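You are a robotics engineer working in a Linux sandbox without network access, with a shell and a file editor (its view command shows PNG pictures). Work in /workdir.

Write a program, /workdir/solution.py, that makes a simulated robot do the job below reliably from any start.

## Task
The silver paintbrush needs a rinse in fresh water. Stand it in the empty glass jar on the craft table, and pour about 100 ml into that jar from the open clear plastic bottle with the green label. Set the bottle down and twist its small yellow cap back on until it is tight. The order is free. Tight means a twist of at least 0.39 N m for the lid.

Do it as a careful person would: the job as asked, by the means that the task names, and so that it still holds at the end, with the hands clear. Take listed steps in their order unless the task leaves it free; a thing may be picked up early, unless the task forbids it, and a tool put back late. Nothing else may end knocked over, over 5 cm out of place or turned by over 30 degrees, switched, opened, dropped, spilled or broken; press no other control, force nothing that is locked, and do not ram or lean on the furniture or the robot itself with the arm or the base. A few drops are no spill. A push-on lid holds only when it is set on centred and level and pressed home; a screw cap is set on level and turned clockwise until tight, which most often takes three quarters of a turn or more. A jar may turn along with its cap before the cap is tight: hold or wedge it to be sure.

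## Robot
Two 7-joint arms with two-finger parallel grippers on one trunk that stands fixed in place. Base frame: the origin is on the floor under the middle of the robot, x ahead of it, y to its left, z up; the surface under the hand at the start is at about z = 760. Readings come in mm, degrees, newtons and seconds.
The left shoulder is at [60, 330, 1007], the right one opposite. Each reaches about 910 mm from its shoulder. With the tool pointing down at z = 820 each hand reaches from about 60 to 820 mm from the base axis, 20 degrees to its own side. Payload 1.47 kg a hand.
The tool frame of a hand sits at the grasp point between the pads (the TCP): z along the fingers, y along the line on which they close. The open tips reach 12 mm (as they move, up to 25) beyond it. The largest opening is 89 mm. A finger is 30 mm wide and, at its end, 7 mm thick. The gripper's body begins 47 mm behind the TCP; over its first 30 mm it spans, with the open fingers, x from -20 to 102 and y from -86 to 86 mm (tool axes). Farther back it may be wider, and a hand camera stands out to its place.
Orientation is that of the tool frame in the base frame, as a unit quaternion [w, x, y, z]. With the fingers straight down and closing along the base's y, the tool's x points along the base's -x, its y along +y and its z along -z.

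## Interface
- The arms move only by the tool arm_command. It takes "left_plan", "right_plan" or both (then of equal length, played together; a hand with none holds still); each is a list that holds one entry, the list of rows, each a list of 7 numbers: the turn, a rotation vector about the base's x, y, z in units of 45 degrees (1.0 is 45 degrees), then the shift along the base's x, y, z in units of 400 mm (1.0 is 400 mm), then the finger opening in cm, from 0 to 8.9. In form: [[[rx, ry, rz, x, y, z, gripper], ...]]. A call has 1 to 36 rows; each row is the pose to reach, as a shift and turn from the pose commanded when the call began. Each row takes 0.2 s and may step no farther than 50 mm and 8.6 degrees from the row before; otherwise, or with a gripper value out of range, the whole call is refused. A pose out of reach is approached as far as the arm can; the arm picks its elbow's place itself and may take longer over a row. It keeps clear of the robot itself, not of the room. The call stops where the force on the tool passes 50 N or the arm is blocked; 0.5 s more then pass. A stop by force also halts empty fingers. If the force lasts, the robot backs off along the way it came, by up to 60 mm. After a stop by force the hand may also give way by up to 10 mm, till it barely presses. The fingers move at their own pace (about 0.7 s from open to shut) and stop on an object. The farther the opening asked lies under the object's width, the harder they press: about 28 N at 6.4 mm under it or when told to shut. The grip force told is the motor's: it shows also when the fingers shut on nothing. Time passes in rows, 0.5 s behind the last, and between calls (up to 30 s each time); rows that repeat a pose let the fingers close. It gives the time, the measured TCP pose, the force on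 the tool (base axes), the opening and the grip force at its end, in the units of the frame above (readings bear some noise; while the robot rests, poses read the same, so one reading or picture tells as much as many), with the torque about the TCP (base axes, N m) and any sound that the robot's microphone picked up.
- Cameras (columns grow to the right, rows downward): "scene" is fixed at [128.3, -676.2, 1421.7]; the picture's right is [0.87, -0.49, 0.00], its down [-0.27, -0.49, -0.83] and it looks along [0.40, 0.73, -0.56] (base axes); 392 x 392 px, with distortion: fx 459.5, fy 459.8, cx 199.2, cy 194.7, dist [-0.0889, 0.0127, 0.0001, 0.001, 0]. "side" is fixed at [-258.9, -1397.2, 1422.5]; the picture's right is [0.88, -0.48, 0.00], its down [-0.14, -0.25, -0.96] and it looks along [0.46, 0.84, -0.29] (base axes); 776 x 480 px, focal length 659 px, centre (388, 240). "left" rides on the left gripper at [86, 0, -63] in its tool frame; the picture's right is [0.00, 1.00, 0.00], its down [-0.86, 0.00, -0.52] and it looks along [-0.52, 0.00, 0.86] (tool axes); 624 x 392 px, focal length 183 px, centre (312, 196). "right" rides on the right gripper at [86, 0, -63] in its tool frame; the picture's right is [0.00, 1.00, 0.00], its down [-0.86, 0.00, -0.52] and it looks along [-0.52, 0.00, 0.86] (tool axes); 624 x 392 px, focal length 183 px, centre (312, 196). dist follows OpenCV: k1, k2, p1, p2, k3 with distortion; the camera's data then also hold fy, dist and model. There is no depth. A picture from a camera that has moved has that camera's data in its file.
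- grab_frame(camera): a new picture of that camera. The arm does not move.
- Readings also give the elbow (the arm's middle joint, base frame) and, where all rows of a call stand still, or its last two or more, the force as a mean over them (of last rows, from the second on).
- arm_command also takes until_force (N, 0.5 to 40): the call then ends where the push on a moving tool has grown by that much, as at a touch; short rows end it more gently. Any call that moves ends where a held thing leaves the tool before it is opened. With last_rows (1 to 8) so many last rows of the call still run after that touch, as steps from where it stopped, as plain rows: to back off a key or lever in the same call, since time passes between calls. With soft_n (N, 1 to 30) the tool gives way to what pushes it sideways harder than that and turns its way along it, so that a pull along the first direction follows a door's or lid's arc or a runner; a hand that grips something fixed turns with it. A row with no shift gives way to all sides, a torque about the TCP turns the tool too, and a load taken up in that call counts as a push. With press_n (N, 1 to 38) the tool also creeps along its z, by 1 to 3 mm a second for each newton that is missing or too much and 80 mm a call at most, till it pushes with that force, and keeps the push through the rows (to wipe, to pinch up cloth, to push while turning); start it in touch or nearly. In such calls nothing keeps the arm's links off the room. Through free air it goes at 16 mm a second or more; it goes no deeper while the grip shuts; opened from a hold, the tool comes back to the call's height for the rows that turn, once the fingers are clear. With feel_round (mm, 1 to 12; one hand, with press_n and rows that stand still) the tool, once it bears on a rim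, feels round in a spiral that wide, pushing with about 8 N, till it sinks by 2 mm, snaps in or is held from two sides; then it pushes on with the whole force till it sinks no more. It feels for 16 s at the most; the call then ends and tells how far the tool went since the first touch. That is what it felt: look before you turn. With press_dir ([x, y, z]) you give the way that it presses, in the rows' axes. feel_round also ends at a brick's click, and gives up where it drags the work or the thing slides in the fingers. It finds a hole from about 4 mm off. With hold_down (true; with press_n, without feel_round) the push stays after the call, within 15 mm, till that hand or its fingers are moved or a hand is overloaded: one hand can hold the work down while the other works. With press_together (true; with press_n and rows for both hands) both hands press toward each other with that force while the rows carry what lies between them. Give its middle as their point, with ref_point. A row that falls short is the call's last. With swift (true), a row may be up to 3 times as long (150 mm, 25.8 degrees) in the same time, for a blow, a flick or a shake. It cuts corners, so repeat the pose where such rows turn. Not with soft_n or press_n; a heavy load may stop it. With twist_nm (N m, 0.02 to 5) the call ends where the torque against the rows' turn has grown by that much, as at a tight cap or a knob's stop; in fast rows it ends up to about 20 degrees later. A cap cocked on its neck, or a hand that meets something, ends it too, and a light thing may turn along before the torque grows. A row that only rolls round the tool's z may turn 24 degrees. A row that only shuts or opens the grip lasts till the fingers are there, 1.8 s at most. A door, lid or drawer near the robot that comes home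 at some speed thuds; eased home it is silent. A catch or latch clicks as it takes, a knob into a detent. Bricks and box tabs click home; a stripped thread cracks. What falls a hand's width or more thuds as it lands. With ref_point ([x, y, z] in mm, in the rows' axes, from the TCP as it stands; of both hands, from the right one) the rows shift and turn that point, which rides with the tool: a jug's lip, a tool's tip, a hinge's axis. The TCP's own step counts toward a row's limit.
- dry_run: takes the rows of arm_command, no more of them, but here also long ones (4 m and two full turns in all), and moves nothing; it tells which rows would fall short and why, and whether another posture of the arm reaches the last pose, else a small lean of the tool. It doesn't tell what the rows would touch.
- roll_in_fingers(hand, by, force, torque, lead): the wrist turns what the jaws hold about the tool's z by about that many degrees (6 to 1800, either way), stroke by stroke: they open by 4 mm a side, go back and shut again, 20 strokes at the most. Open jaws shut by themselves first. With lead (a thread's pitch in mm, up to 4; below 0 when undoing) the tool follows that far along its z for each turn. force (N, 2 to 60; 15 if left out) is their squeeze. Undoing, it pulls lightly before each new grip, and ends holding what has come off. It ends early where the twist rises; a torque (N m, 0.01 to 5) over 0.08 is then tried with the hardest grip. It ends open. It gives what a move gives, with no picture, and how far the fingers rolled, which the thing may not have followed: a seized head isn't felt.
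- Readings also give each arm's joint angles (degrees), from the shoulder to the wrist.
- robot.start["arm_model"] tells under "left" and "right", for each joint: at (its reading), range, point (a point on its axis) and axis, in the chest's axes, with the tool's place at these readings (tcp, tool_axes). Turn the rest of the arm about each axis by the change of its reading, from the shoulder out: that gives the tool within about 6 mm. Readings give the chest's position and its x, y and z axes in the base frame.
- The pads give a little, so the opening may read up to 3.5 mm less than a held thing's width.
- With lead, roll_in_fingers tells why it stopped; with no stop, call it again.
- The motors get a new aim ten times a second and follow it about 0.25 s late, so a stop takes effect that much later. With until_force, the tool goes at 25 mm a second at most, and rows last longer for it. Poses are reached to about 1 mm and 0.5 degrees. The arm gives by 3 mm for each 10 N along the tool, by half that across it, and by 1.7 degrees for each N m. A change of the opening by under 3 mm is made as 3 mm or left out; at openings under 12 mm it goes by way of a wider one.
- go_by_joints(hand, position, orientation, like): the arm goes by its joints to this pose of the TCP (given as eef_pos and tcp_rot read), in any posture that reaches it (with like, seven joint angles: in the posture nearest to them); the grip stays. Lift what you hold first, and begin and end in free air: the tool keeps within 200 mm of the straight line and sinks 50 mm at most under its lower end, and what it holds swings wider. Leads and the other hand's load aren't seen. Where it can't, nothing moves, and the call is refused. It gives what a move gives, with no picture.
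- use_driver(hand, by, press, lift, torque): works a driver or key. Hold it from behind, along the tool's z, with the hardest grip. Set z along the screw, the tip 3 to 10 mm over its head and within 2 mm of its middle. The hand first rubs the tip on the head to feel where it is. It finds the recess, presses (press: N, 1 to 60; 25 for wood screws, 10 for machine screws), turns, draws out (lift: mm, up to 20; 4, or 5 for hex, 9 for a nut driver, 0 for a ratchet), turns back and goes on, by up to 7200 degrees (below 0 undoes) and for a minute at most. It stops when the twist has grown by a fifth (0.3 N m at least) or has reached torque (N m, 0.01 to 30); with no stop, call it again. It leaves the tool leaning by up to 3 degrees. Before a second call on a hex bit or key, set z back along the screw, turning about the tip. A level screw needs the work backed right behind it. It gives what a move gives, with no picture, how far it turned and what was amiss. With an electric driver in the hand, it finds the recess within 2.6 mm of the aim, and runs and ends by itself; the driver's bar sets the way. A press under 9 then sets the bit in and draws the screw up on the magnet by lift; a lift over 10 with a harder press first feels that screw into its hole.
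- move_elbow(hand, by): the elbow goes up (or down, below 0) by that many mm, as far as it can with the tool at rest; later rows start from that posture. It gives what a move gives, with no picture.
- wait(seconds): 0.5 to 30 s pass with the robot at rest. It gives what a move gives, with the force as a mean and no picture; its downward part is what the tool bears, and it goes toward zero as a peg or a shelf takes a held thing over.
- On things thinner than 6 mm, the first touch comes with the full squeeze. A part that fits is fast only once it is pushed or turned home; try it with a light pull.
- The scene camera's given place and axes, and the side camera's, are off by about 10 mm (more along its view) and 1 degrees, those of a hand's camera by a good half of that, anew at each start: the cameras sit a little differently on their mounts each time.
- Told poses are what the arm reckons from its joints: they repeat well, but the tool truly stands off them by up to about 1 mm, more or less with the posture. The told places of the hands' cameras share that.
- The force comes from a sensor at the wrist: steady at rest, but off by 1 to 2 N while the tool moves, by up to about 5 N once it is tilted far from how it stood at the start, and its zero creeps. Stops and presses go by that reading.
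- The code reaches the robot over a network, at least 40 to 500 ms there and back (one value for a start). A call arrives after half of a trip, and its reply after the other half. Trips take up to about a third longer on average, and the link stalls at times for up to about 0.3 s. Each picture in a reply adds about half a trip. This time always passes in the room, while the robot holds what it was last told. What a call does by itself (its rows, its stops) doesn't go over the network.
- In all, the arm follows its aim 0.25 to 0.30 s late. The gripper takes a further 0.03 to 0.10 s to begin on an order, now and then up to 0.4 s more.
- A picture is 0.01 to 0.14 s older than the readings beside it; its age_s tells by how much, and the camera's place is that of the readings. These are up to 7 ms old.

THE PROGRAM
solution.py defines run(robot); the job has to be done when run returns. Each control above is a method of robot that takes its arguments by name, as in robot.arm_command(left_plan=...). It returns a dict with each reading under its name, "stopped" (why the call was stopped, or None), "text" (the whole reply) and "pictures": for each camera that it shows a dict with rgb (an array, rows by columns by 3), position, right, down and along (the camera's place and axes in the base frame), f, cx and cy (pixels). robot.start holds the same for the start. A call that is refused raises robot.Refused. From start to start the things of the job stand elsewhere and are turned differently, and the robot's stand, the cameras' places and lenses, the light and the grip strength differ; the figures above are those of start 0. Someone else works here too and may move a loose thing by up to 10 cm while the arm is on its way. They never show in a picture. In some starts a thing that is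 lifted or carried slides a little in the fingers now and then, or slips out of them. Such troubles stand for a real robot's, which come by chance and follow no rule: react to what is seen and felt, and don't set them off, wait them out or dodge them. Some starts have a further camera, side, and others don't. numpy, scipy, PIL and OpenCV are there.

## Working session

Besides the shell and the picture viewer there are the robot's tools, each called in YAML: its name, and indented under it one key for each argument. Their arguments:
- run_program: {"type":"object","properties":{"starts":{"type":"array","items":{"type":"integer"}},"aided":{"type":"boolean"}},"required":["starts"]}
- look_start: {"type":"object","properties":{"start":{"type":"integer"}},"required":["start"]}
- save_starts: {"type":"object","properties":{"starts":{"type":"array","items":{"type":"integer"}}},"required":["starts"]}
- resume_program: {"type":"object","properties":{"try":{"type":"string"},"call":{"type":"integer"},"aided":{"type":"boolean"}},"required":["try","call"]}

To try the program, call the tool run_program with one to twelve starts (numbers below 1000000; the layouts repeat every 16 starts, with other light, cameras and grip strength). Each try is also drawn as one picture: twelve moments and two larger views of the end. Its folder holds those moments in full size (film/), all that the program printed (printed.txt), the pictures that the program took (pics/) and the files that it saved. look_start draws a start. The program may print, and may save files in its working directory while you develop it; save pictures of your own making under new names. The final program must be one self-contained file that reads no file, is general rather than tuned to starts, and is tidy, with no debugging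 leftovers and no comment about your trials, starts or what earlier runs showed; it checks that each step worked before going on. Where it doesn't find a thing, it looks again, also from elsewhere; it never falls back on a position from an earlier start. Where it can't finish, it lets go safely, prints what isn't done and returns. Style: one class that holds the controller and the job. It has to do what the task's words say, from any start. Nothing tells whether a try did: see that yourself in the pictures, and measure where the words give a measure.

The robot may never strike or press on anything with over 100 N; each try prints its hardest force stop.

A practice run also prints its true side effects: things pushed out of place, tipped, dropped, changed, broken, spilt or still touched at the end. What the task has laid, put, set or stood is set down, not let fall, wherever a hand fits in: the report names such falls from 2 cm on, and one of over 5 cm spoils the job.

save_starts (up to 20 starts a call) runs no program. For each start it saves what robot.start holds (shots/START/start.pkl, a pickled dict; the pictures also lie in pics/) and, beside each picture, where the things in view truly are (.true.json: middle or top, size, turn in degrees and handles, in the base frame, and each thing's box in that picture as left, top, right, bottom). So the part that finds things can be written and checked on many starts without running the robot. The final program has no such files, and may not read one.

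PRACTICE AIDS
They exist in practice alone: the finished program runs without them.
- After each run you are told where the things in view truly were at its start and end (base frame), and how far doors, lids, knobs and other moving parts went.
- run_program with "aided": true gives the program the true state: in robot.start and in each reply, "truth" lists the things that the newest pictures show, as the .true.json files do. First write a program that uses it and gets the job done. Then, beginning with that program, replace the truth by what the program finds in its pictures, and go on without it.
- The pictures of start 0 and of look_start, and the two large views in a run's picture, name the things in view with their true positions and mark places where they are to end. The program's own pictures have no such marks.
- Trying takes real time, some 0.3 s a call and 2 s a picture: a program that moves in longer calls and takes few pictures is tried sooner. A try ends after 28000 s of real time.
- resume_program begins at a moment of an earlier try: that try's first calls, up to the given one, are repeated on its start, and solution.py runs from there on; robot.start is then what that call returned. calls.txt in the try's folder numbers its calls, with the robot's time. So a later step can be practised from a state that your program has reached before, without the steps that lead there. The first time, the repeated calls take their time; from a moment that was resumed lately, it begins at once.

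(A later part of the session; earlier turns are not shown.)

```bash
cd /workdir/dev; wc -l core.py cam.py see.py job.py; cat mk.sh; cat rp.py; cat core.py cam.py
```

```text
  594 core.py
   66 cam.py
  270 see.py
  364 job.py
 1294 total
#!/bin/bash
cd /workdir/dev
if [ "$1" = final ]; then cat core.py cam.py see.py job.py > ../solution.py; else cat core.py cam.py see.py job.py ${1:-wrap_log.py} > ../solution.py; fi
python -m py_compile ../solution.py && wc -l ../solution.py
def rep(f,a,b):
    s=open(f).read();assert s.count(a)==1,(f,a,s.count(a));open(f,'w').write(s.replace(a,b))
def between(f,a,b,new):
    s=open(f).read();i=s.index(a);k=s.index(b,i);open(f,'w').write(s[:i]+new+s[k:])
"""Pour 100 ml of water into the jar, cap the bottle and stand the paintbrush in the jar.

Lengths are in mm, angles in degrees unless said otherwise, and a pose is (position, axes).
"""
import re
from contextlib import suppress
from functools import partial
from itertools import islice, product

import cv2
import numpy as np
from scipy.ndimage import gaussian_filter, map_coordinates
from scipy.optimize import least_squares
from scipy.spatial.distance import cdist
from scipy.spatial.transform import Rotation

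UP = np.array([0.0, 0.0, 1.0])
SIDE = {"left": 1, "right": -1}
OTHER = {"left": "right", "right": "left"}
TABLE = 760.0
OPEN = 89.0
TIP = 25.3

# The things of the job.
DOSE = 100.0
BOTTLE_OUTLINE = ([0, 130, 187, 194, 195, 202, 203, 213], [32, 32, 13, 13, 16, 16, 13, 13])
LIP_HEIGHT, LIP_RADIUS, COLLAR_HEIGHT = 213.0, 12.0, 198.2
CAP_HEIGHT, CAP_RADIUS, SEAT = 13.0, 16.0, 6.5
JAR_HEIGHT, JAR_RADIUS, JAR_FLOOR = 100.0, 39.5, 4.3
ML_PER_MM, ML_PER_NEWTON = 5.0, 102.0
LIFT, POUR_READY, MOST_CREEP = 175.0, 56.0, 30.0
GRIP_HEIGHT, GRIP_DEPTH, DIP = 82.0, 5.0, 0.12
TIGHT = 0.5
ATTEMPTS = 15
BRUSH_LENGTH = 213.0
SOLIDS = {"bottle": [(33, 145), (25, 170), (18, 218)], "jar": [(44, 101)]}

# How well a thing must fit a picture where it is expected, how well elsewhere, and the search step.
FITS = {"jar": (0.38, 0.64, 8), "bottle": (0.35, 0.62, 3), "capped": (0.3, 0.45, 4),
        "cap": (0.22, 0.4, 6), "brush": (0.72, 0.82, None)}
LEEWAY = {"jar": 12, "bottle": 12, "cap": 12, "brush": 40}
TABLE_MIDDLE, TABLE_REACH = np.array([480.0, 0.0, TABLE]), (310, 600)
LOOKOUTS = np.array([(470, 100), (470, -100), (590, 0), (330, 260), (330, -260), (470, 360), (470, -360)])

# Balls (x, y, z, radius) that fill a hand and the bottle in it, in the tool frame.
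HAND = np.array([
    [0, 36, -72, 24], [0, -36, -72, 24], [0, 0, -72, 26], [0, 22, -105, 36], [0, -22, -105, 36],
    [0, 0, -140, 43], [0, 0, -175, 45], [0, 0, -212, 48], [0, 0, -250, 50],
    [-45, 0, -115, 26], [87, 0, -64, 20], [62, 0, -100, 15]], float)
FINGER = np.array([[7, 4, 12, 9], [-7, 4, 12, 9], [0, 8, -12, 15], [0, 20, -32, 15],
                   [0, 29, -55, 14], [0, 17, -78, 14]], float)
HELD_BOTTLE = np.array([
    [-53, 0, 1, 33], [-8, 0, -4, 33], [37, 0, -9, 33], [77, 0, -14, 22], [115, 0, -19, 18]])

# Balls that fill the right arm from wrist to shoulder; the left arm is its mirror image.
# Each has a joint to start from, twice a joint axis with the way along it, and a radius.
ARM = np.array([
    [5, 4, 0, 5, 10, 52], [5, 4, 0, 5, -50, 47], [5, 4, -55, 5, -50, 48], [5, 4, -110, 5, -35, 50],
    [5, 4, -165, 5, 0, 53], [5, 4, -250, 3, 0, 55], [5, 4, -260, 3, -60, 54], [3, 4, 15, 3, -85, 55],
    [3, 2, -10, 3, 0, 65], [1, 2, 205, 1, 0, 55], [1, 2, 120, 1, 40, 80]])

# Balls that fill the arms' pedestals and the mast, in the base frame.
TRUNK = np.array([[60, 330 * side, z, 75] for side in (1, -1) for z in (800, 900, 1000)]
                 + [[-100, 0, z, 50] for z in range(800, 1500, 80)], float)

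# The hand camera's nominal mount, and the outline of one open finger, in the tool frame.
MOUNT = np.array([86.2, 0.0, -63.2])
MOUNT_AXES = np.array([[0, 1, 0], [-0.8563, 0, -0.5165], [-0.5165, 0, 0.8563]])
FINGER_EDGES = np.array([
    [[-14.44, -44.4, 6.6], [-14.44, -44.4, -20.4]], [[10.3, -44.4, 10.9], [-9.7, -44.4, 10.9]],
    [[15.88, -49.3, 9.8], [15.88, -46, 9.8]], [[15.88, -51.2, -2.4], [15.88, -51.2, 7.6]],
    [[8.54, -57.71, -24.4], [8.54, -57.71, -9.4]], [[8.96, -73.3, -44.4], [8.96, -67.33, -38.4]]])


def unit(v):
    return v / np.linalg.norm(v, axis=-1, keepdims=True)


def heading(angle):
    a = np.radians(angle)
    return np.stack([np.cos(a), np.sin(a), np.zeros_like(a)], -1)


def turn(axis, angle):
    return Rotation.from_rotvec(unit(axis) * np.radians(angle)).as_matrix()


def axes(along, camera_side):
    """Tool axes with the fingers along one direction and the camera toward another."""
    z = unit(along)
    x = unit(camera_side - z * (camera_side @ z))
    return np.column_stack([x, np.cross(z, x), z])


def sample(image, uv):
    return map_coordinates(image, [uv[..., 1], uv[..., 0]], order=1, mode="nearest")


def project(view, points):
    local = (points - view["place"]) @ view["axes"].T
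    return view["centre"] + view["f"] * local[..., :2] / np.maximum(local[..., 2:], 1e-3)


def strongest_rise(image, spots, normals, reach):
    """Where, within reach along each normal, the image rises most steeply, and by how much."""
    steps = np.arange(-reach - 1, reach + 1.01, 0.25)
    profiles = sample(image, spots[:, None] + steps[:, None] * normals[:, None])
    rises, steps = profiles[:, 8:] - profiles[:, :-8], steps[4:-4]
    weights = np.maximum(rises - 0.6 * rises.max(1, keepdims=True), 0)
    weights *= np.abs(steps - steps[rises.argmax(1), None]) < 1.7
    return weights @ steps / (weights.sum(1) + 1e-9), rises.max(1)


class BrushRinser:
    def __init__(self, robot):
        self.robot = robot
        self.now = robot.start
        self.aim = {hand: self.pose(hand) for hand in SIDE}
        self.opening = {hand: self.now[hand + "_gripper_width"] for hand in SIDE}
        self.model = robot.start["arm_model"]
        self.chest = np.array(robot.start["chest position"])
        self.mount_error = {hand: np.zeros(6) for hand in SIDE}
        self.cast = {hand: self.colour_cast(robot.start["pictures"][hand]) for hand in SIDE}
        self.at = {}
        self.unsure = {"jar", "bottle", "cap", "brush"}
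        self.brush_along, self.brush_views = None, []
        self.poured = 0.0
        self.creep = np.zeros(3)
        self.capped = False
        self.cap_flipped = False
        self.turned = 0.0
        self.exits = {}
        self.bumps, self.poor_spots = [], []
        self.variety = 0.0
        self.dice = np.random.default_rng(0)

    # ---------------------------------------------------------------- moving

    def call(self, control, **arguments):
        reply = getattr(self.robot, control)(**arguments)
        if "t" in reply:
            self.now = reply
        return reply

    def pose(self, hand):
        tool = Rotation.from_quat(self.now[hand + "_tcp_rot"], scalar_first=True).as_matrix()
        return np.array(self.now[hand + "_eef_pos"], float), tool

    def joints(self, hand):
        return np.radians(self.now[hand + "_joint angles"])

    def width(self, hand):
        return self.now[hand + "_gripper_width"]

    def rows(self, hand, poses, origin):
        return [[*Rotation.from_matrix(tool @ origin[1].T).as_rotvec(degrees=True) / 45,
                 *(place - origin[0]) / 400, self.opening[hand] / 10] for place, tool in poses]

    def move(self, hand, poses, step=45.0, swing=8.0, **stops):
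        """Go through the poses in straight lines; tell whether the move ran to its end."""
        way = [self.aim[hand]]
        for place, tool in poses:
            start, start_tool = way[-1]
            spin = Rotation.from_matrix(tool @ start_tool.T).as_rotvec()
            count = int(max(np.linalg.norm(place - start) / step,
                            np.degrees(np.linalg.norm(spin)) / swing)) + 1
            way += [(start + (place - start) * k / count,
                     Rotation.from_rotvec(spin * k / count).as_matrix() @ start_tool)
                    for k in range(1, count + 1)]
        for first in range(1, len(way), 36):
            part = way[first:first + 36]
            plan = {hand + "_plan": [self.rows(hand, part, self.aim[hand])]}
            if self.call("arm_command", **plan, **stops)["stopped"]:
                self.aim[hand] = self.pose(hand)
                return False
            arrived = np.linalg.norm(self.pose(hand)[0] - part[-1][0]) < 6
            self.aim[hand] = part[-1] if arrived else self.pose(hand)
        return True

    def go(self, hand, poses, **pace):
        """A move through free air, which has to arrive."""
        if not self.move(hand, poses, **pace):
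            raise RuntimeError(f"the {hand} hand was stopped: {self.now['stopped']}")
        if np.linalg.norm(self.aim[hand][0] - poses[-1][0]) > 1:
            raise RuntimeError(f"the {hand} hand fell short")

    def descend(self, hand, pose):
        """Go down among the things, ready to stop at a touch; later ways keep off such a spot."""
        if not self.move(hand, [pose], step=25, until_force=10):
            self.bumps.append([*self.aim[hand][0], 25])
            raise RuntimeError(f"the {hand} hand met something on its way down")

    def touch(self, hand, place, force):
        """Feel toward a place until the hand is held up twice at one spot; tell whether it was."""
        for count in range(5):
            start = self.aim[hand][0]
            if self.move(hand, [(place, self.aim[hand][1])], step=4, until_force=force):
                return False
            if count and np.linalg.norm(self.aim[hand][0] - start) < 4:
                break
        return True

    def shifted(self, hand, shift):
        return self.aim[hand][0] + shift, self.aim[hand][1]

    def grip(self, hand, opening):
        self.opening[hand] = opening
        self.move(hand, [self.aim[hand]])
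        return self.width(hand)

    # ---------------------------------------------------------------- planning

    def chain(self, hand, q):
        """TCP, tool axes, joint points and joint axes for many postures (radians) at once."""
        model = self.model[hand]
        spin = np.tile(np.eye(3), (len(q), 1, 1))
        shift = np.tile(self.chest, (len(q), 1))
        points, hinges = [], []
        for angle, point, axis in zip((q - np.radians(model["at"])).T,
                                      np.array(model["point"]), unit(np.array(model["axis"]))):
            points.append(spin @ point + shift)
            hinges.append(spin @ axis)
            spin = spin @ Rotation.from_rotvec(angle[:, None] * axis).as_matrix()
            shift = points[-1] - spin @ point
        return (spin @ model["tcp"] + shift, spin @ np.transpose(model["tool_axes"]),
                np.stack(points, 1), np.stack(hinges, 1))

    def solve(self, hand, q, places, tools, rounds, centring=0.0):
        """Postures near q that reach the poses by the least joint motion, and what is missed."""
        low, high = np.radians(self.model[hand]["range"]).T
        for _ in range(rounds):
            tcp, tool, points, hinges = self.chain(hand, q)
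            spin = Rotation.from_matrix(tools @ tool.transpose(0, 2, 1)).as_rotvec()
            miss = np.concatenate([(places - tcp) / 300, spin], 1)
            rates = np.concatenate([np.cross(hinges, tcp[:, None] - points) / 300, hinges], 2)
            pull = -centring * ((2 * q - low - high) / (high - low)) ** 5
            rest = miss - np.einsum("nji,nj->ni", rates, pull)
            gram = rates.transpose(0, 2, 1) @ rates + 1e-3 * np.eye(6)
            change = pull + (rates @ np.linalg.solve(gram, rest[..., None]))[..., 0]
            change /= np.maximum(1, np.abs(change).max(1, keepdims=True) / 0.4)
            q = np.clip(q + change, low, high)
        return q, np.abs(miss).max(1)

    def balls(self, hand, q, opening):
        """Centres and radii of balls that fill fingers, hand, forearm and upper arm."""
        tcp, tool, points, hinges = self.chain(hand, q)
        finger = FINGER + [0, opening / 2, 0, 0]
        parts = np.vstack([finger, finger * [1, -1, 1, 1], HAND])
        near = tcp[:, None] + parts[:, :3] @ tool.transpose(0, 2, 1)
        offsets = ARM[:, 2:3] * hinges[:, ARM[:, 1]] + ARM[:, 4:5] * hinges[:, ARM[:, 3]]
        arm = points[:, ARM[:, 0]] - SIDE[hand] * offsets
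        return np.concatenate([near, arm], 1), np.r_[parts[:, 3], ARM[:, 5]]

    def arm_balls(self, hand, posture):
        centres, radii = self.balls(hand, posture[None], self.opening[hand])
        balls = np.column_stack([centres[0], radii])
        if hand in self.exits and self.exits[hand]["thing"] == "bottle":
            (tcp,), (tool,), _, _ = self.chain(hand, posture[None])
            return np.r_[balls, np.c_[tcp + HELD_BOTTLE[:, :3] @ tool.T, HELD_BOTTLE[:, 3]]]
        return balls

    def clearance(self, hand, q, opening, robot_balls, things, load=None):
        """Least distance of each posture from table, far furniture, things and robot."""
        centres, radii = self.balls(hand, q, opening)
        out = np.hypot(centres[..., 0], centres[..., 1])
        height = centres[..., 2] - TABLE
        clutter = np.interp(out, [480, 540, 600, 760, 800], [5, 15, 22, 28, 65])
        gaps = [3 * (height - radii - clutter)[:, 2 * len(FINGER):],
                np.where(height + radii > 440, 780, 880) - out - radii]
        if load is not None:
            centres = np.concatenate([load[..., :3], centres], 1)
            radii = np.r_[load[0, :, 3], radii]
        for name in things:
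            out = np.linalg.norm(centres[..., :2] - self.at[name][:2], axis=-1)
            for radius, top in SOLIDS[name]:
                over = np.maximum(centres[..., 2] - TABLE - top, 0)
                gaps.append(np.hypot(np.maximum(out - radius, 0), over) - radii)
        gaps += [(cdist(centres[:, k], robot_balls[:, :3]) - robot_balls[:, 3]).min(1, keepdims=True) - radius
                 for k, radius in enumerate(radii[:-2])]
        return np.min([gap.min(1) for gap in gaps], 0)

    def plan(self, hand, options, opening, things, keep_off=()):
        """Rank the options, each a way through poses, with the posture to begin it in.

        An option may carry a load (balls in the tool frame) from its pose number "loaded" on.
        """
        current = self.joints(hand)
        low, high = np.radians(self.model[hand]["range"]).T
        robot_balls = np.vstack([TRUNK, self.arm_balls(OTHER[hand], self.joints(OTHER[hand])),
                                 *keep_off, *self.bumps])
        places = np.array([[pose[0] for pose in option["way"]] for option in options])
        tools = np.array([[pose[1] for pose in option["way"]] for option in options])
        loads = np.array([option.get("load", [[0, 0, -100, 1]]) for option in options], float)

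        _, firsts, entry = np.unique(np.c_[places[:, 0], tools[:, 0].reshape(-1, 9)].round(3),
                                     axis=0, return_index=True, return_inverse=True)
        seeds = np.array([current] + [np.radians([base, 10, 0, 110, roll, 80, spin])
                                      for base in (-40, 40) for roll in (-100, 0, 100)
< truncated lines 313-415 >
...       """The pose that tips the bottle forward with its lip low over the jar's middle."""
        ahead = heading(angle)
        back = np.interp(tilt, [0, 45, 85], [60, 2, 6])
        heights = np.arange(LIP_HEIGHT + 1)
        along, across = heights - LIP_HEIGHT, np.interp(heights, *BOTTLE_OUTLINE) - LIP_RADIUS
        sin, cos = np.sin(np.radians(tilt)), np.cos(np.radians(tilt))
        over_table = np.interp(tilt, [25, POUR_READY], [85, 55])
        over_jar = np.interp(tilt, [0, 15, 40, 70], [LIFT, 140, 130, 114])
        floor = np.interp(along * sin + across * cos - back, [-100, -52], [over_table, over_jar])
        lip = self.at["jar"] - back * ahead + np.max(floor - along * cos + across * sin) * UP
        tip = turn(np.cross(UP, ahead), tilt)
        reach = (LIP_HEIGHT - GRIP_HEIGHT) * UP + (LIP_RADIUS - GRIP_DEPTH) * ahead
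        tool = tip @ axes(ahead - DIP * UP, UP)
        return lip - tip @ reach - np.minimum(tool @ self.creep, [np.inf, np.inf, 0]), tool

    def pour_plans(self):
        options = []
        pours = {angle: [self.pour_pose(angle, tilt) for tilt in (0, 25, 50, 75, 100)]
                 for angle in range(0, 360, 15)}
        for angle in range(0, 360, 15):
            way = self.bottle_way(angle)
            hold, tool = way[-1]
            for swing in range(-150, 151, 15):
                options.append({
                    "way": way + [(hold + LIFT * UP, tool)] + pours[(angle + swing) % 360],
                    "approach": partial(self.bottle_way, angle), "load": HELD_BOTTLE[:-1], "loaded": 2,
                    "angle": angle + swing, "cost": abs(swing) / 150})
        plans = [plan for hand in SIDE for plan in self.plan(hand, options, OPEN, ["jar"])]
        return self.watchable(plans, ["jar"])

    def set_down_plans(self, hand):
        """Ways to stand the lifted bottle at or beside its place, clear of the jar, and to leave it."""
        ahead, away = self.aim[hand][1][:, 2], unit(self.at["bottle"] - self.at["jar"])
        options = []
        for swing, shift in product(range(-75, 76, 15), (0, 25, 45, 80)):
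            way = self.bottle_way(np.degrees(np.arctan2(ahead[1], ahead[0])) + swing)
            way = [(place + shift * away, tool) for place, tool in way[::-1]]
            options.append({"way": [self.aim[hand], (way[0][0] + LIFT * UP, way[0][1]), *way],
                            "load": HELD_BOTTLE, "loaded": 0, "spot": self.at["bottle"] + shift * away,
                            "cost": abs(swing) / 10 + shift / 5})
        return [plan for plan in self.plan(hand, options, OPEN, ["jar"])
                if np.abs(plan["postures"][0] - self.joints(hand)).max() < 0.35]

    def shift_plans(self, shift):
        """Ways to grip the bottle, to stand it a little aside and to leave it."""
        options = []
        for angle in range(0, 360, 15):
            way = self.bottle_way(angle)
            options.append({"way": way + [(place + shift, tool) for place, tool in way[::-1]],
                            "approach": partial(self.bottle_way, angle), "load": HELD_BOTTLE, "loaded": 2})
        return [plan for hand in SIDE for plan in self.plan(hand, options, OPEN, ["jar"])]

    @staticmethod
    def view_way(target, azimuth, elevation, distance, roll):
        """Down to a pose that aims the hand's camera at the target."""
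        along = -unit(heading(azimuth) + np.tan(np.radians(elevation)) * UP)
        tool = turn(along, roll) @ axes(along, UP) @ axes(MOUNT_AXES[2], -MOUNT_AXES[1]).T
        place = target - distance * along - tool @ MOUNT
        return [(np.r_[place[:2], max(place[2], TABLE + 290)], tool), (place, tool)]

    def watch_plans(self, work, things):
        """Ways for the free hand to a view of the jar from the side, clear of the working arm."""
        jar, ahead = self.at["jar"], heading(work["angle"])
        keep_off = [self.arm_balls(work["hand"], posture) for posture in work["postures"][-5:]]
        keep_off += [[*jar - 115 * ahead + 130 * UP, 75], [*jar - 45 * ahead + 150 * UP, 50]]
        options = [{"way": self.view_way(jar + 35 * UP, work["angle"] + aside, elevation, distance, roll),
                    "cost": distance / 50 + elevation / 10}
                   for aside, elevation, distance, roll
                   in product(range(-125, 126, 25), (28, 42, 56), (190, 260, 350, 450), (0, 75, -75, 180))
                   if aside]
        return self.plan(OTHER[work["hand"]], options, OPEN, things, keep_off)

    def watchable(self, plans, things):
        """The best few of the plans at the jar that the other hand can watch, with that cost added."""
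        kinds = {}
        for plan in sorted(plans, key=lambda plan: plan["cost"]):
            kinds.setdefault((plan["hand"], plan["angle"] % 360), plan)
        rated = (dict(plan, cost=plan["cost"] + self.least_cost(self.watch_plans(plan, things)))
                 for plan in list(kinds.values())[:12])
        return list(islice((plan for plan in rated if plan["cost"] < np.inf), 4))

    def hold_plans(self, hand, twist):
        """Ways to hold the bottle that leave room for the other hand's twist."""
        approaches = [partial(self.bottle_way, angle, ((behind, 250), (85, 45)))
                      for angle, behind in product(range(0, 360, 15), (85, 125, 170))]
        keep_off = [self.arm_balls(twist["hand"], twist["postures"][-1])[2 * len(FINGER):]]
        options = [{"way": way(), "approach": way} for way in approaches]
        return self.plan(hand, options, OPEN, ["jar"], keep_off)

    @staticmethod
    def leaning(angle, lean):
        """Tool axes that point down, with the hand leaning toward the side of its camera."""
        side = heading(angle)
        return axes(-UP - np.tan(np.radians(lean)) * side, side)

    def cap_grip(self, underside, angle, lean):
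        tool = self.leaning(angle, lean)
        rise = 1.5 + 7.5 * abs(np.sin(np.radians(2 * lean)))
        return underside + rise * UP - TIP * tool[:, 2], tool

    @staticmethod
    def from_above(hold, tool, height):
        top = np.r_[(hold - 100 * tool[:, 2])[:2], TABLE + height]
        return [(top, tool), (hold - 45 * tool[:, 2], tool), (hold, tool)]

    def cap_way(self, angle, lean):
        return self.from_above(*self.cap_grip(self.at["cap"], angle, lean), 290)

    def over_neck(self, angle, lean, rise):
        return self.cap_grip(self.at["bottle"] + (LIP_HEIGHT + rise) * UP, angle, lean)

    def cap_plans(self, goal, hands):
        """Ways to pick the cap up and to carry it to the goal, the place of its underside."""
        options = []
        for angle, lean, swing in product(range(0, 360, 15), (0, 12, 24, -15, -30), (0, 45, -45)):
            way = self.cap_way(angle, lean)
            hold, tool = way[-1]
            over = self.cap_grip(goal, angle + swing, lean)
            clear = np.r_[(hold - 25 * tool[:, 2])[:2], over[0][2]]
            options.append({
                "way": way + [(clear, tool), over], "approach": partial(self.cap_way, angle, lean),
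                "angle": angle + swing, "lean": lean, "cost": abs(lean) / 6 + abs(swing) / 200})
        return [plan for hand in hands for plan in self.plan(hand, options, 50, list(SOLIDS))]

    def twist_way(self, angle):
        return self.from_above(*self.over_neck(angle, 0, -SEAT), 340)

    def twist_plans(self, hand):
        options = [{"way": self.twist_way(angle), "approach": partial(self.twist_way, angle)}
                   for angle in range(0, 360, 15)]
        return self.plan(hand, options, 50, ["jar"])

    def quarter_turn(self, angle, upright):
        """Poses that take the cap by a corner of the pads, tip it by 90 degrees and put it back."""
        pinch = np.array([0, 0, TIP - 4] if upright else [-11, 0, TIP - 3])
        heights = (CAP_RADIUS, 12) if upright else (CAP_HEIGHT / 2, CAP_RADIUS + 3)
        poses = []
        for lean, height in ((-56, heights[0]), (-50, 32), (-11, 32), (28, 32), (34, heights[1])):
            tool = self.leaning(angle, lean)
            poses.append((self.at["cap"] + height * UP - tool @ pinch, tool))
        return poses

    def flip_way(self, angle):
        return self.from_above(*self.quarter_turn(angle, False)[0], 270)

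    def flip_plans(self):
        options = []
        for angle in range(0, 360, 15):
            way = self.flip_way(angle) + self.quarter_turn(angle, False)[1:]
            options.append({"way": way + self.from_above(*way[-1], 290)[1::-1], "angle": angle,
                            "approach": partial(self.flip_way, angle)})
        return [plan for hand in SIDE for plan in self.plan(hand, options, 50, list(SOLIDS))]

    def brush_way(self, lean, roll, side, rise, pull):
        """Down to a pinch of the brush's handle, clear of the lamp above it."""
        end, along = self.at["brush"], self.brush_along
        level = unit(along * [1, 1, 0])
        tool = turn(level, roll) @ axes(-UP + np.tan(np.radians(lean)) * level, -side * level)
        spot = end + 55 * along
        sink = 15 * abs(tool[2, 0]) + 22 * abs(tool[2, 1])
        tips = max(spot[2] - 9, TABLE + 1.5 + sink)
        hold = spot + tool[:, 2] * ((tips - spot[2]) / tool[2, 2] - TIP)
        top = np.r_[(hold + pull)[:2], TABLE + 310]
        return [(place, tool) for place in (top, hold + rise * UP, hold + 70 * UP, hold)]

    def brush_in(self, pose):
        """The tip and the direction of the lying brush in the frame of a pose."""
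        end, along = self.at["brush"], self.brush_along
        return pose[1].T @ (end + BRUSH_LENGTH * along - pose[0]), pose[1].T @ along

    def stand_way(self, tip, along, angle):
        """Into the jar and away, with a brush whose tip and direction are given in the tool frame."""
        out = -heading(angle)
        poses = []
        for lean, across, height in ((20, -10, 245), (20, -10, 120), (24, -22, 35), (31, -31, -8)):
            down = -np.sin(np.radians(lean)) * out - np.cos(np.radians(lean)) * UP
            tool = axes(down, out) @ axes(along, np.array([0.0, 0.0, 1.0])).T
            poses.append((self.at["jar"] + across * out + height * UP - tool @ tip, tool))
        place, tool = poses[-1]
        return poses + [(place - 45 * tool[:, 2], tool), (place - 60 * tool[:, 2] + 190 * UP, tool)]

    def brush_plans(self, hand):
        inward = unit((np.array([60, 330 * SIDE[hand], 0]) - self.at["brush"]) * [1, 1, 0])
        options = []
        for lean, roll, side, (rise, pull) in product(
                (0, 15, 30, -15), (0, 12, -12), (1, -1), ((240, 60), (200, 120), (130, 190))):
            approach = partial(self.brush_way, lean, roll, side, rise, pull * inward)
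            way = approach()
            tip, along = self.brush_in(way[-1])
            load = [[*tip - along * k, 6] for k in range(0, 220, 35)]
            options += [{"way": way + way[1::-1] + self.stand_way(tip, along, angle), "approach": approach,
                         "load": load, "loaded": 3, "angle": angle, "cost": abs(lean) / 30 + abs(roll) / 8}
                        for angle in range(0, 360, 20)]
        return self.plan(hand, options, 30, ["bottle"])

    # ---------------------------------------------------------------- cameras

    def calibrate(self, hand, picture):
        """Find how a hand's camera sits on its mount, from the outline of the open fingers."""
        grey = picture["rgb"].mean(2)
        starts, ends = FINGER_EDGES[:, :1], FINGER_EDGES[:, 1:]
        points = (starts + np.linspace(0, 1, 8)[:, None] * (ends - starts)).reshape(-1, 3)
        ways = np.repeat((ends - starts)[:, 0], 8, 0)
        points, ways = np.r_[points, points * [1, -1, 1]], np.r_[ways, ways * [-1, 1, -1]]

        def pixels(shift, spin, spots=points):
            view = {"place": MOUNT, "axes": Rotation.from_rotvec(spin, degrees=True).as_matrix() @ MOUNT_AXES,
                    "f": picture["f"], "centre": np.array([picture["cx"], picture["cy"]]) - 0.5}
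            return project(view, spots - shift)

        error = np.zeros(6)
        normals = unit(pixels(0, error[3:], points + 0.01 * ways) - pixels(0, error[3:])) @ [[0, -1], [1, 0]]
        steps = np.arange(-21, 22, 1.5)
        shifts = np.array(list(product(steps[3:-3], steps[3:-3], steps))) @ MOUNT_AXES
        spots, shades = pixels(shifts[:, None], error[3:]), np.log(gaussian_filter(grey, 1) + 10)
        contrast = sample(shades, spots + 3 * normals) - sample(shades, spots - 3 * normals)
        error[:3] = shifts[np.clip(contrast, -0.6, 0.6).mean(1).argmax()]

        for reach in (5, 2.5, 2.5):
            spots = pixels(error[:3], error[3:])
            offsets, rises = strongest_rise(gaussian_filter(grey, 0.7), spots, normals, reach)
            edges = spots + offsets[:, None] * normals
            seen = (rises > 8) & (spots[:, 1] < len(grey) - 4)

            def misses(guess):
                miss = np.sum((pixels(guess[:3], guess[3:]) - edges) * normals, 1) * seen / 0.5
                return np.r_[np.sign(miss) * np.sqrt(np.log1p(miss ** 2)), guess / [5, 5, 7, 0.4, 0.4, 0.4]]

            error = least_squares(misses, error).x
        self.mount_error[hand] = error

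    @staticmethod
    def colour_cast(picture):
        """The tint that a camera gives to the table and the walls, which are grey."""
        logs = np.log(picture["rgb"].reshape(-1, 3).astype(np.float32) + 8)
        return np.median(logs - logs.mean(1, keepdims=True), 0)

    def view(self, hand, picture):
        """A picture's brightness and colours, with the true place and axes of its camera."""
        told = np.array([picture["right"], picture["down"], picture["along"]])
        error = self.mount_error[hand]
        logs = np.log(picture["rgb"].astype(np.float32) + 8) - self.cast[hand]
        light = logs.mean(2)
        colour = logs - light[..., None]
        greyish = (np.abs(colour).max(2) < 0.15) & (light > 4.2) & (light < 5.45)
        if greyish.mean() > 0.01:
            colour -= np.median(colour[greyish], 0)
        green = gaussian_filter(colour[..., 1] - colour[..., 0], 0.7)
        yellow = gaussian_filter(colour[..., 1] - colour[..., 2], 0.6)
        golden = np.interp(-green / np.maximum(yellow, 0.1), [0.03, 0.1, 0.4, 0.6], [0, 1, 1, 0])
        plain = (np.interp(np.hypot(green, yellow), [0.1, 0.25], [1, 0])
                 * np.interp(light - np.median(light), [-0.4, -0.15], [0, 1]))
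        return {"place": self.pose(hand)[0] + told.T @ MOUNT_AXES @ (MOUNT + error[:3]),
                "axes": Rotation.from_rotvec(error[3:], degrees=True).as_matrix() @ told,
                "f": picture["f"], "centre": np.array([picture["cx"], picture["cy"]]) - 0.5,
                "light": light, "white": gaussian_filter(logs.min(2), 0.5), "plain": plain,
                "green": green, "yellow": yellow, "gold": golden * np.clip((yellow - 0.1) / 0.6, 0, 1)}

    def look(self, hand):
        return self.view(hand, self.call("grab_frame", camera=hand)["pictures"][hand])
```

```bash
cd /workdir/dev; cat see.py
```

```text
    # ---------------------------------------------------------------- finding things

    @staticmethod
    def read(view, layer, points):
        """A layer of the view at points in the room; not a number outside the picture."""
        uv = project(view, points)
        return map_coordinates(view[layer], [uv[..., 1], uv[..., 0]], order=1, cval=np.nan)

    @staticmethod
    def outline(view, places, radius, low, high):
        """Points round the silhouettes of upright cylinders."""
        toward = view["place"] - places
        facing = np.degrees(np.arctan2(toward[:, 1:2], toward[:, :1]))
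        seen = np.degrees(np.arccos(np.minimum(radius / np.hypot(toward[:, :1], toward[:, 1:2]), 1)))
        arc, side = np.linspace(-0.9, 0.9, 10), np.linspace(0.2, 0.8, 3)
        angles = facing + np.hstack([seen * arc, 180 + (180 - seen) * arc, seen * np.repeat([1, -1], 3)])
        heights = low + (high - low) * np.r_[0 * arc, 0 * arc + 1, side, side]
        return places[:, None] + radius * heading(angles) + heights[:, None] * UP

    def edge(self, view, layer, places, radius, low, high, margin):
        """A layer just inside and just outside the silhouettes of upright cylinders."""
        return [self.read(view, layer, self.outline(view, places, radius + m, low - m, high + m))
                for m in (-margin, margin)]

    def match_jar(self, view, places, margin):
        inside, outside = self.edge(view, "green", places, 41.5, 2, JAR_HEIGHT, margin)
        pale = np.interp(inside, [0.16, 0.25], [1, 0]) * np.interp(outside, [-0.15, -0.06], [0.4, 1])
        return np.nan_to_num(np.clip((inside - outside) / 0.07, -1, 1) * pale).mean(1)

    def match_gold(self, view, places, margin, low, high):
        inside, outside = self.edge(view, "yellow", places, CAP_RADIUS + 0.4, low, high, margin)
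        step = (inside - outside) / (np.abs(inside) + np.abs(outside) + 0.3)
        gold = self.read(view, "gold", self.outline(view, places, CAP_RADIUS - 4, low + 2, high - 1))
        return np.nan_to_num(step).mean(1) * np.minimum(3 * np.nan_to_num(gold).mean(1), 1)

    def match_cap(self, view, places, margin):
        around = np.nan_to_num(self.read(view, "light", self.outline(view, places, 25, 0, CAP_HEIGHT)))
        return self.match_gold(view, places, margin, 0, CAP_HEIGHT - 1.2) / (1 + 3 * around.std(1))

    def match_capped(self, view, places, margin):
        return self.match_gold(view, places, margin, COLLAR_HEIGHT - 2, LIP_HEIGHT + 5)

    def match_bottle(self, view, places, margin):
        """A thin yellow ring at the collar's height, best with a pale label below it."""
        circle = heading(np.arange(0, 360, 12))
        collar, *beside = (self.read(view, "yellow", places[:, None] + radius * circle + COLLAR_HEIGHT * UP)
                           for radius in (15, 19 + margin, 12 - margin))
        ring = np.nan_to_num(np.tanh((collar - np.maximum(*beside)) / 0.18)).mean(1)
        below, label, above = (self.read(view, "light", self.outline(view, places, 30, z, z)[:, 2:8])
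                               for z in (50, 90, 128))
        pale = np.nan_to_num(np.clip((label - np.maximum(below, above)) / 0.12, -1, 1)).mean(1)
        return ring * (1 + 0.4 * np.maximum(pale, 0))

    def best_place(self, match, views, middle, reach, coarse):
        """The place on the table where a thing fits the views best, and how well it fits."""
        for step in (coarse, coarse / 3, 0.4):
            xs, ys = (np.arange(-half, half + 0.01, step) for half in np.broadcast_to(reach, 2))
            places = middle + np.stack(np.meshgrid(xs, ys, 0), -1).reshape(-1, 3)
            fits = []
            for view in views:
                margin = max(0.7 * step, 1.2 * np.linalg.norm(middle - view["place"]) / view["f"])
                fits.append(np.concatenate([match(view, part, min(margin, 6))
                                            for part in np.array_split(places, len(places) // 5000 + 1)]))
            best = np.sum(np.maximum(fits, 0) ** (2 if step == coarse else 1), 0).argmax()
            middle, reach = places[best], 1.4 * step
        return middle, np.array(fits)[:, best]

    def match_brush(self, view, ends, alongs, margin):
        """A white ridge that starts as a point on a calm ground and thickens along its way.

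        In bright light it stands out on one side only, against its shadow.
        """
        steps = np.r_[-14:0:4, 2:30:5, 35:141:7][:, None]
        points = ends[:, None] + steps * alongs[:, None]
        sideways = unit(np.cross(alongs, view["place"] - ends))[:, None]
        half = np.interp(steps, [0, 100], [1.3, 5.3])
        drops = [self.read(view, "white", points + side * np.maximum(half - margin, 0) * sideways)
                 - self.read(view, "white", points + side * (half + margin) * sideways)
                 for side in (1, -1)]
        ridge = np.minimum(*drops) + 0.2 * np.clip(np.maximum(*drops), 0, 0.2)
        ridge = np.nan_to_num(np.tanh(ridge / 0.06))
        point = ridge[:, 4:10].mean(1) - np.maximum(ridge[:, :4], 0).mean(1) / 2
        ground = np.hstack([self.read(view, "plain", points[:, :12:2] + k * sideways)
                            for k in (-18, -9, 9, 18)])
        bare = np.nan_to_num(ground).mean(1) ** 2
        return np.sqrt(np.maximum(point, 0)) * ridge[:, 10:].mean(1) * (0.5 + 0.5 * bare)

    def best_brush(self, views, middle, reach, pitches):
        """The handle's end and the direction that fit the views best, and how well they fit."""
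        def lying(end, yaw, pitch):
            return end, unit(heading(yaw) + np.tan(np.radians(pitch))[..., None] * UP)

        def fits(view, guesses):
            margin = 1.2 * np.linalg.norm(middle - view["place"]) / view["f"]
            parts = np.array_split(guesses, len(guesses) // 10000 + 1)
            return np.concatenate([self.match_brush(view, *lying(part[:, :3], *part[:, 3:].T), margin)
                                   for part in parts])

        view = views[-1]
        ridges = cv2.morphologyEx(gaussian_filter(view["white"], 0.6), cv2.MORPH_TOPHAT, np.ones((7, 7)))
        pixels = np.argwhere((ridges > 0.03) & (gaussian_filter(view["plain"], 4) > 0.65))[:, ::-1]
        rays = np.c_[(pixels - view["centre"]) / view["f"], np.ones(len(pixels))] @ view["axes"]
        ends = view["place"] + rays * (TABLE + 2 - view["place"][2]) / np.minimum(rays[:, 2:], -0.01)
        ends = ends[np.all(np.abs(ends - middle)[:, :2] < reach, 1)]
        ends = np.r_[ends[::len(ends) // 6000 + 1], [middle]]
        yaws = np.arange(0, 360, 4)
        guesses = np.c_[np.repeat(ends, len(yaws), 0), np.tile(yaws, len(ends))]
        guesses = np.c_[guesses, np.full(len(guesses), pitches[0])]
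        leaders = guesses[np.argsort(fits(view, guesses))[-60 // len(pitches):]]
        for step in (1.5, 0.8, 0.4):
            grid = np.arange(-2, 2.1) * step
            guesses = np.array([
                [*best[:3] + 3 * a * heading(best[3]) + b * heading(best[3] + 90), best[3] + c, pitch]
                for best, a, b, c, pitch in product(leaders, grid, grid, np.r_[grid, grid / 2], pitches)])
            marks = np.array([fits(view, guesses) for view in views])
            leaders = guesses[[marks.sum(0).argmax()]]
        return *lying(leaders[0, :3], *leaders[0, 3:]), marks[:, marks.sum(0).argmax()]

    def water_added(self, view, before, already):
        """The ml that came into the jar between two views from one place, or 0 if none shows.

        Water lights up the near wall a little, from the former level to the present one. Above
        that band, as far as the far wall, its surface is dark or mirrors bright lights.
        """
        toward = view["place"] - self.at["jar"]
        arc = heading(np.degrees(np.arctan2(toward[1], toward[0])) + np.arange(-54, 55, 3))
        heights = np.arange(-6, 85, 0.25)
        wall = self.at["jar"] + JAR_RADIUS * arc + heights[:, None, None] * UP
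        rays = wall - view["place"]
        across = -2 * JAR_RADIUS * np.sum(rays * arc, -1) / np.sum(rays[..., :2] ** 2, -1)
        far_heights = np.maximum(heights[:, None] + across * rays[..., 2], heights[0])
        pixels = project(view, wall)
        now, then = (sample(gaussian_filter(one["light"], 0.6), pixels) for one in (view, before))
        ground = np.percentile(then[(heights > 10) & (heights < 45)], 30)
        mirrored = (then > ground + 0.25) & (now - then < np.median(now - then) - 0.1)
        change = now - np.where(mirrored, ground, then)
        change -= np.percentile(change, 35)
        band = np.interp(change, [0.05, 0.13, 0.36, 0.5], [-1, 1, 1, 0])
        surface = np.interp(change, [-0.12, -0.04, 0.04, 0.12, 0.36, 0.5], [0.5, -0.1, -0.1, 0.3, 0.3, 1.2])
        behind = np.histogram(far_heights, np.r_[heights, JAR_HEIGHT], weights=surface)[0]
        lit = np.cumsum(band.sum(1))
        level_fits = lit + np.cumsum(behind - surface.sum(1))
        former = np.abs(heights - JAR_FLOOR - already / ML_PER_MM + 1.5) < 4.5
        low = np.argmin(np.where(former, lit, np.inf))
        return max(ML_PER_MM * (heights[low + level_fits[low:].argmax()] - heights[low]) - 4, 0)

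    def shows_open_side(self, view):
        """A cap that lies open side up has a bright rim round a dark inside."""
        rim, inside = (self.read(view, "light", self.at["cap"] + CAP_HEIGHT * UP
                                 + radius * heading(np.arange(0, 360, 15))) for radius in (14.5, 8))
        return np.median(rim) - np.median(inside) > 0.15

    def match_collar(self, view, hand):
        """Shifts (tool frame) by which the held bottle's collar may have crept, and how well each fits."""
        place, tool = self.pose(hand)
        up, ahead = unit(np.array([[1, 0, -DIP], [DIP, 0, 1]]))
        creeps = np.array(list(product(np.arange(-75, 7, 1.5), np.arange(-33, 19, 1.5)))) @ [up, ahead]
        circle = heading(np.arange(0, 360, 15))[:, :2] @ [ahead, [0, 1, 0]]
        middles = (COLLAR_HEIGHT - GRIP_HEIGHT) * up - GRIP_DEPTH * ahead + creeps
        ring = place + (middles[:, None] + 15 * circle) @ tool.T
        sideways = unit(np.cross(np.cross(up, circle) @ tool.T, ring - view["place"]))
        collar, *beside = (self.read(view, "yellow", ring + k * sideways) for k in (0, 7, -7))
        return creeps, np.nan_to_num(np.tanh((collar - np.mean(beside, 0)) / 0.5)).mean(1)

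    def check_bottle(self, hand):
        """The collar comes into the hand's own picture only once the bottle has slid down."""
        creeps, fits = self.match_collar(self.look(hand), hand)
        if fits[creeps[:, 0] < -MOST_CREEP].max() > 0.3 or self.width(hand) < 55:
            raise RuntimeError("the bottle has slid in the fingers")

    def follow_collar(self, view, hand):
        """Note from the other hand's view how far the collar of the held bottle has crept."""
        creeps, fits = self.match_collar(view, hand)
        creep = creeps[fits.argmax()]
        rival = fits[np.linalg.norm(creeps - creep, axis=1) > 15].max()
        if fits.max() > max(0.27, 1.4 * rival) and np.linalg.norm(creep - self.creep) > 6:
            if creep[0] < -MOST_CREEP - 10:
                raise RuntimeError("the bottle has slid in the fingers")
            self.creep = creep

    def brush_stands(self, view, before):
        """Tell whether a slim thing that leans from floor to rim has come into the jar."""
        change = dict(view, white=view["white"] - before["white"])
        out, fits = heading(np.arange(0, 360, 3))[:, None], []
        for foot, rim in product((-38, -34, -30), (28, 32, 36)):
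            along = unit((rim - foot) * out + (JAR_HEIGHT - JAR_FLOOR) * UP)
            line = self.at["jar"] + foot * out + JAR_FLOOR * UP + np.arange(50, 191, 5)[:, None] * along
            sideways = 9 * unit(np.cross(along, view["place"] - line))
            on, *off = (self.read(change, "white", line + k * sideways) for k in (0, 1, -1))
            ridge = np.maximum(on - np.maximum(*off), np.minimum(*off) - on)
            fits.append(np.nan_to_num(np.tanh(ridge / 0.06)).mean(1).max())
        return max(fits) > 0.55

    def cap_sits_on_neck(self, view):
        return self.best_place(self.match_capped, [view], self.at["bottle"], 6, 4)[1][0] > 0.45

    def locate(self, name, views, near):
        """Look for a thing near its last place or all over the table; tell whether it was seen.

        A faint match counts where the thing was expected; elsewhere it leaves the place in doubt.
        """
        middle, reach = (self.at[name], 125) if near else (TABLE_MIDDLE, TABLE_REACH)
        kind = "capped" if name == "bottle" and self.capped else name
        faint, clear, step = FITS[kind]
        if name == "brush":
            place, along, fits = self.best_brush(views, middle, reach, [5])
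        else:
            place, fits = self.best_place(getattr(self, "match_" + kind), views, middle, reach, step)
        expected = near and np.linalg.norm(place - middle) < LEEWAY[name]
        if fits.max() < (faint if expected else clear):
            self.unsure.add(name)
            return False
        if name == "brush":
            self.brush_views = (self.brush_views if expected else []) + views
            if expected:
                _, along, _ = self.best_brush(self.brush_views, place, 10, np.arange(0, 17, 1.5))
            self.brush_along = along
        self.at[name] = place
        self.unsure.discard(name)
        return True

    def survey(self, name):
        """Views from one lookout after another, beginning near a thing's last place."""
        last = self.at.get(name, TABLE_MIDDLE)
        remote = np.linalg.norm(LOOKOUTS - last[:2], axis=1)
        remote += self.dice.uniform(0, 150 * self.variety, len(LOOKOUTS))
        for spot in LOOKOUTS[remote.argsort()]:
            hand = "left" if spot[1] > 0 else "right"
            hand = OTHER[hand] if hand in self.exits else hand
            options = [{"way": [(np.r_[spot, TABLE + 310], self.leaning(180 + swing, 0))] * 2,
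                        "cost": abs(swing) / 20} for swing in range(-60, 61, 30)]
            plans = self.plan(hand, options, OPEN, [])
            if plans:
                self.enter(plans)
                view = self.look(hand)
                self.park(hand)
                yield view

    def find(self, *names):
        """Look all over the table for the things whose places are in doubt."""
        for name in [name for name in names if name in self.unsure]:
            for view in self.survey(name):
                if name == "cap" and self.cap_sits_on_neck(view):
                    self.capped = True
                    break
                if self.locate(name, [view], False):
                    if name == "cap":
                        self.cap_flipped = self.shows_open_side(view)
                    break
            else:
                if name == "bottle" and self.capped:
                    self.capped, self.turned = False, 0.0
                    self.unsure.add("cap")
                    raise RuntimeError("the bottle is not seen with its cap on")
                raise LookupError(f"the {name} is nowhere to be seen")

    def confirm(self, hand, name):
        """Look at a thing once more and refine its place, which must still suit the plan."""
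        view, before = self.look(hand), self.at[name]
        if not self.locate(name, [view], True):
            self.poor_spots.append(view["place"])
            raise RuntimeError(f"the {name} is not seen where it was")
        if np.linalg.norm(self.at[name] - before) >= LEEWAY[name]:
            raise RuntimeError(f"the {name} is not where it was")
        if name == "cap" and np.linalg.norm(view["place"] - before) < 240:
            expected, self.cap_flipped = self.cap_flipped, self.shows_open_side(view)
            if self.cap_flipped != expected:
                raise RuntimeError("the cap lies the other way up")
        return view
```

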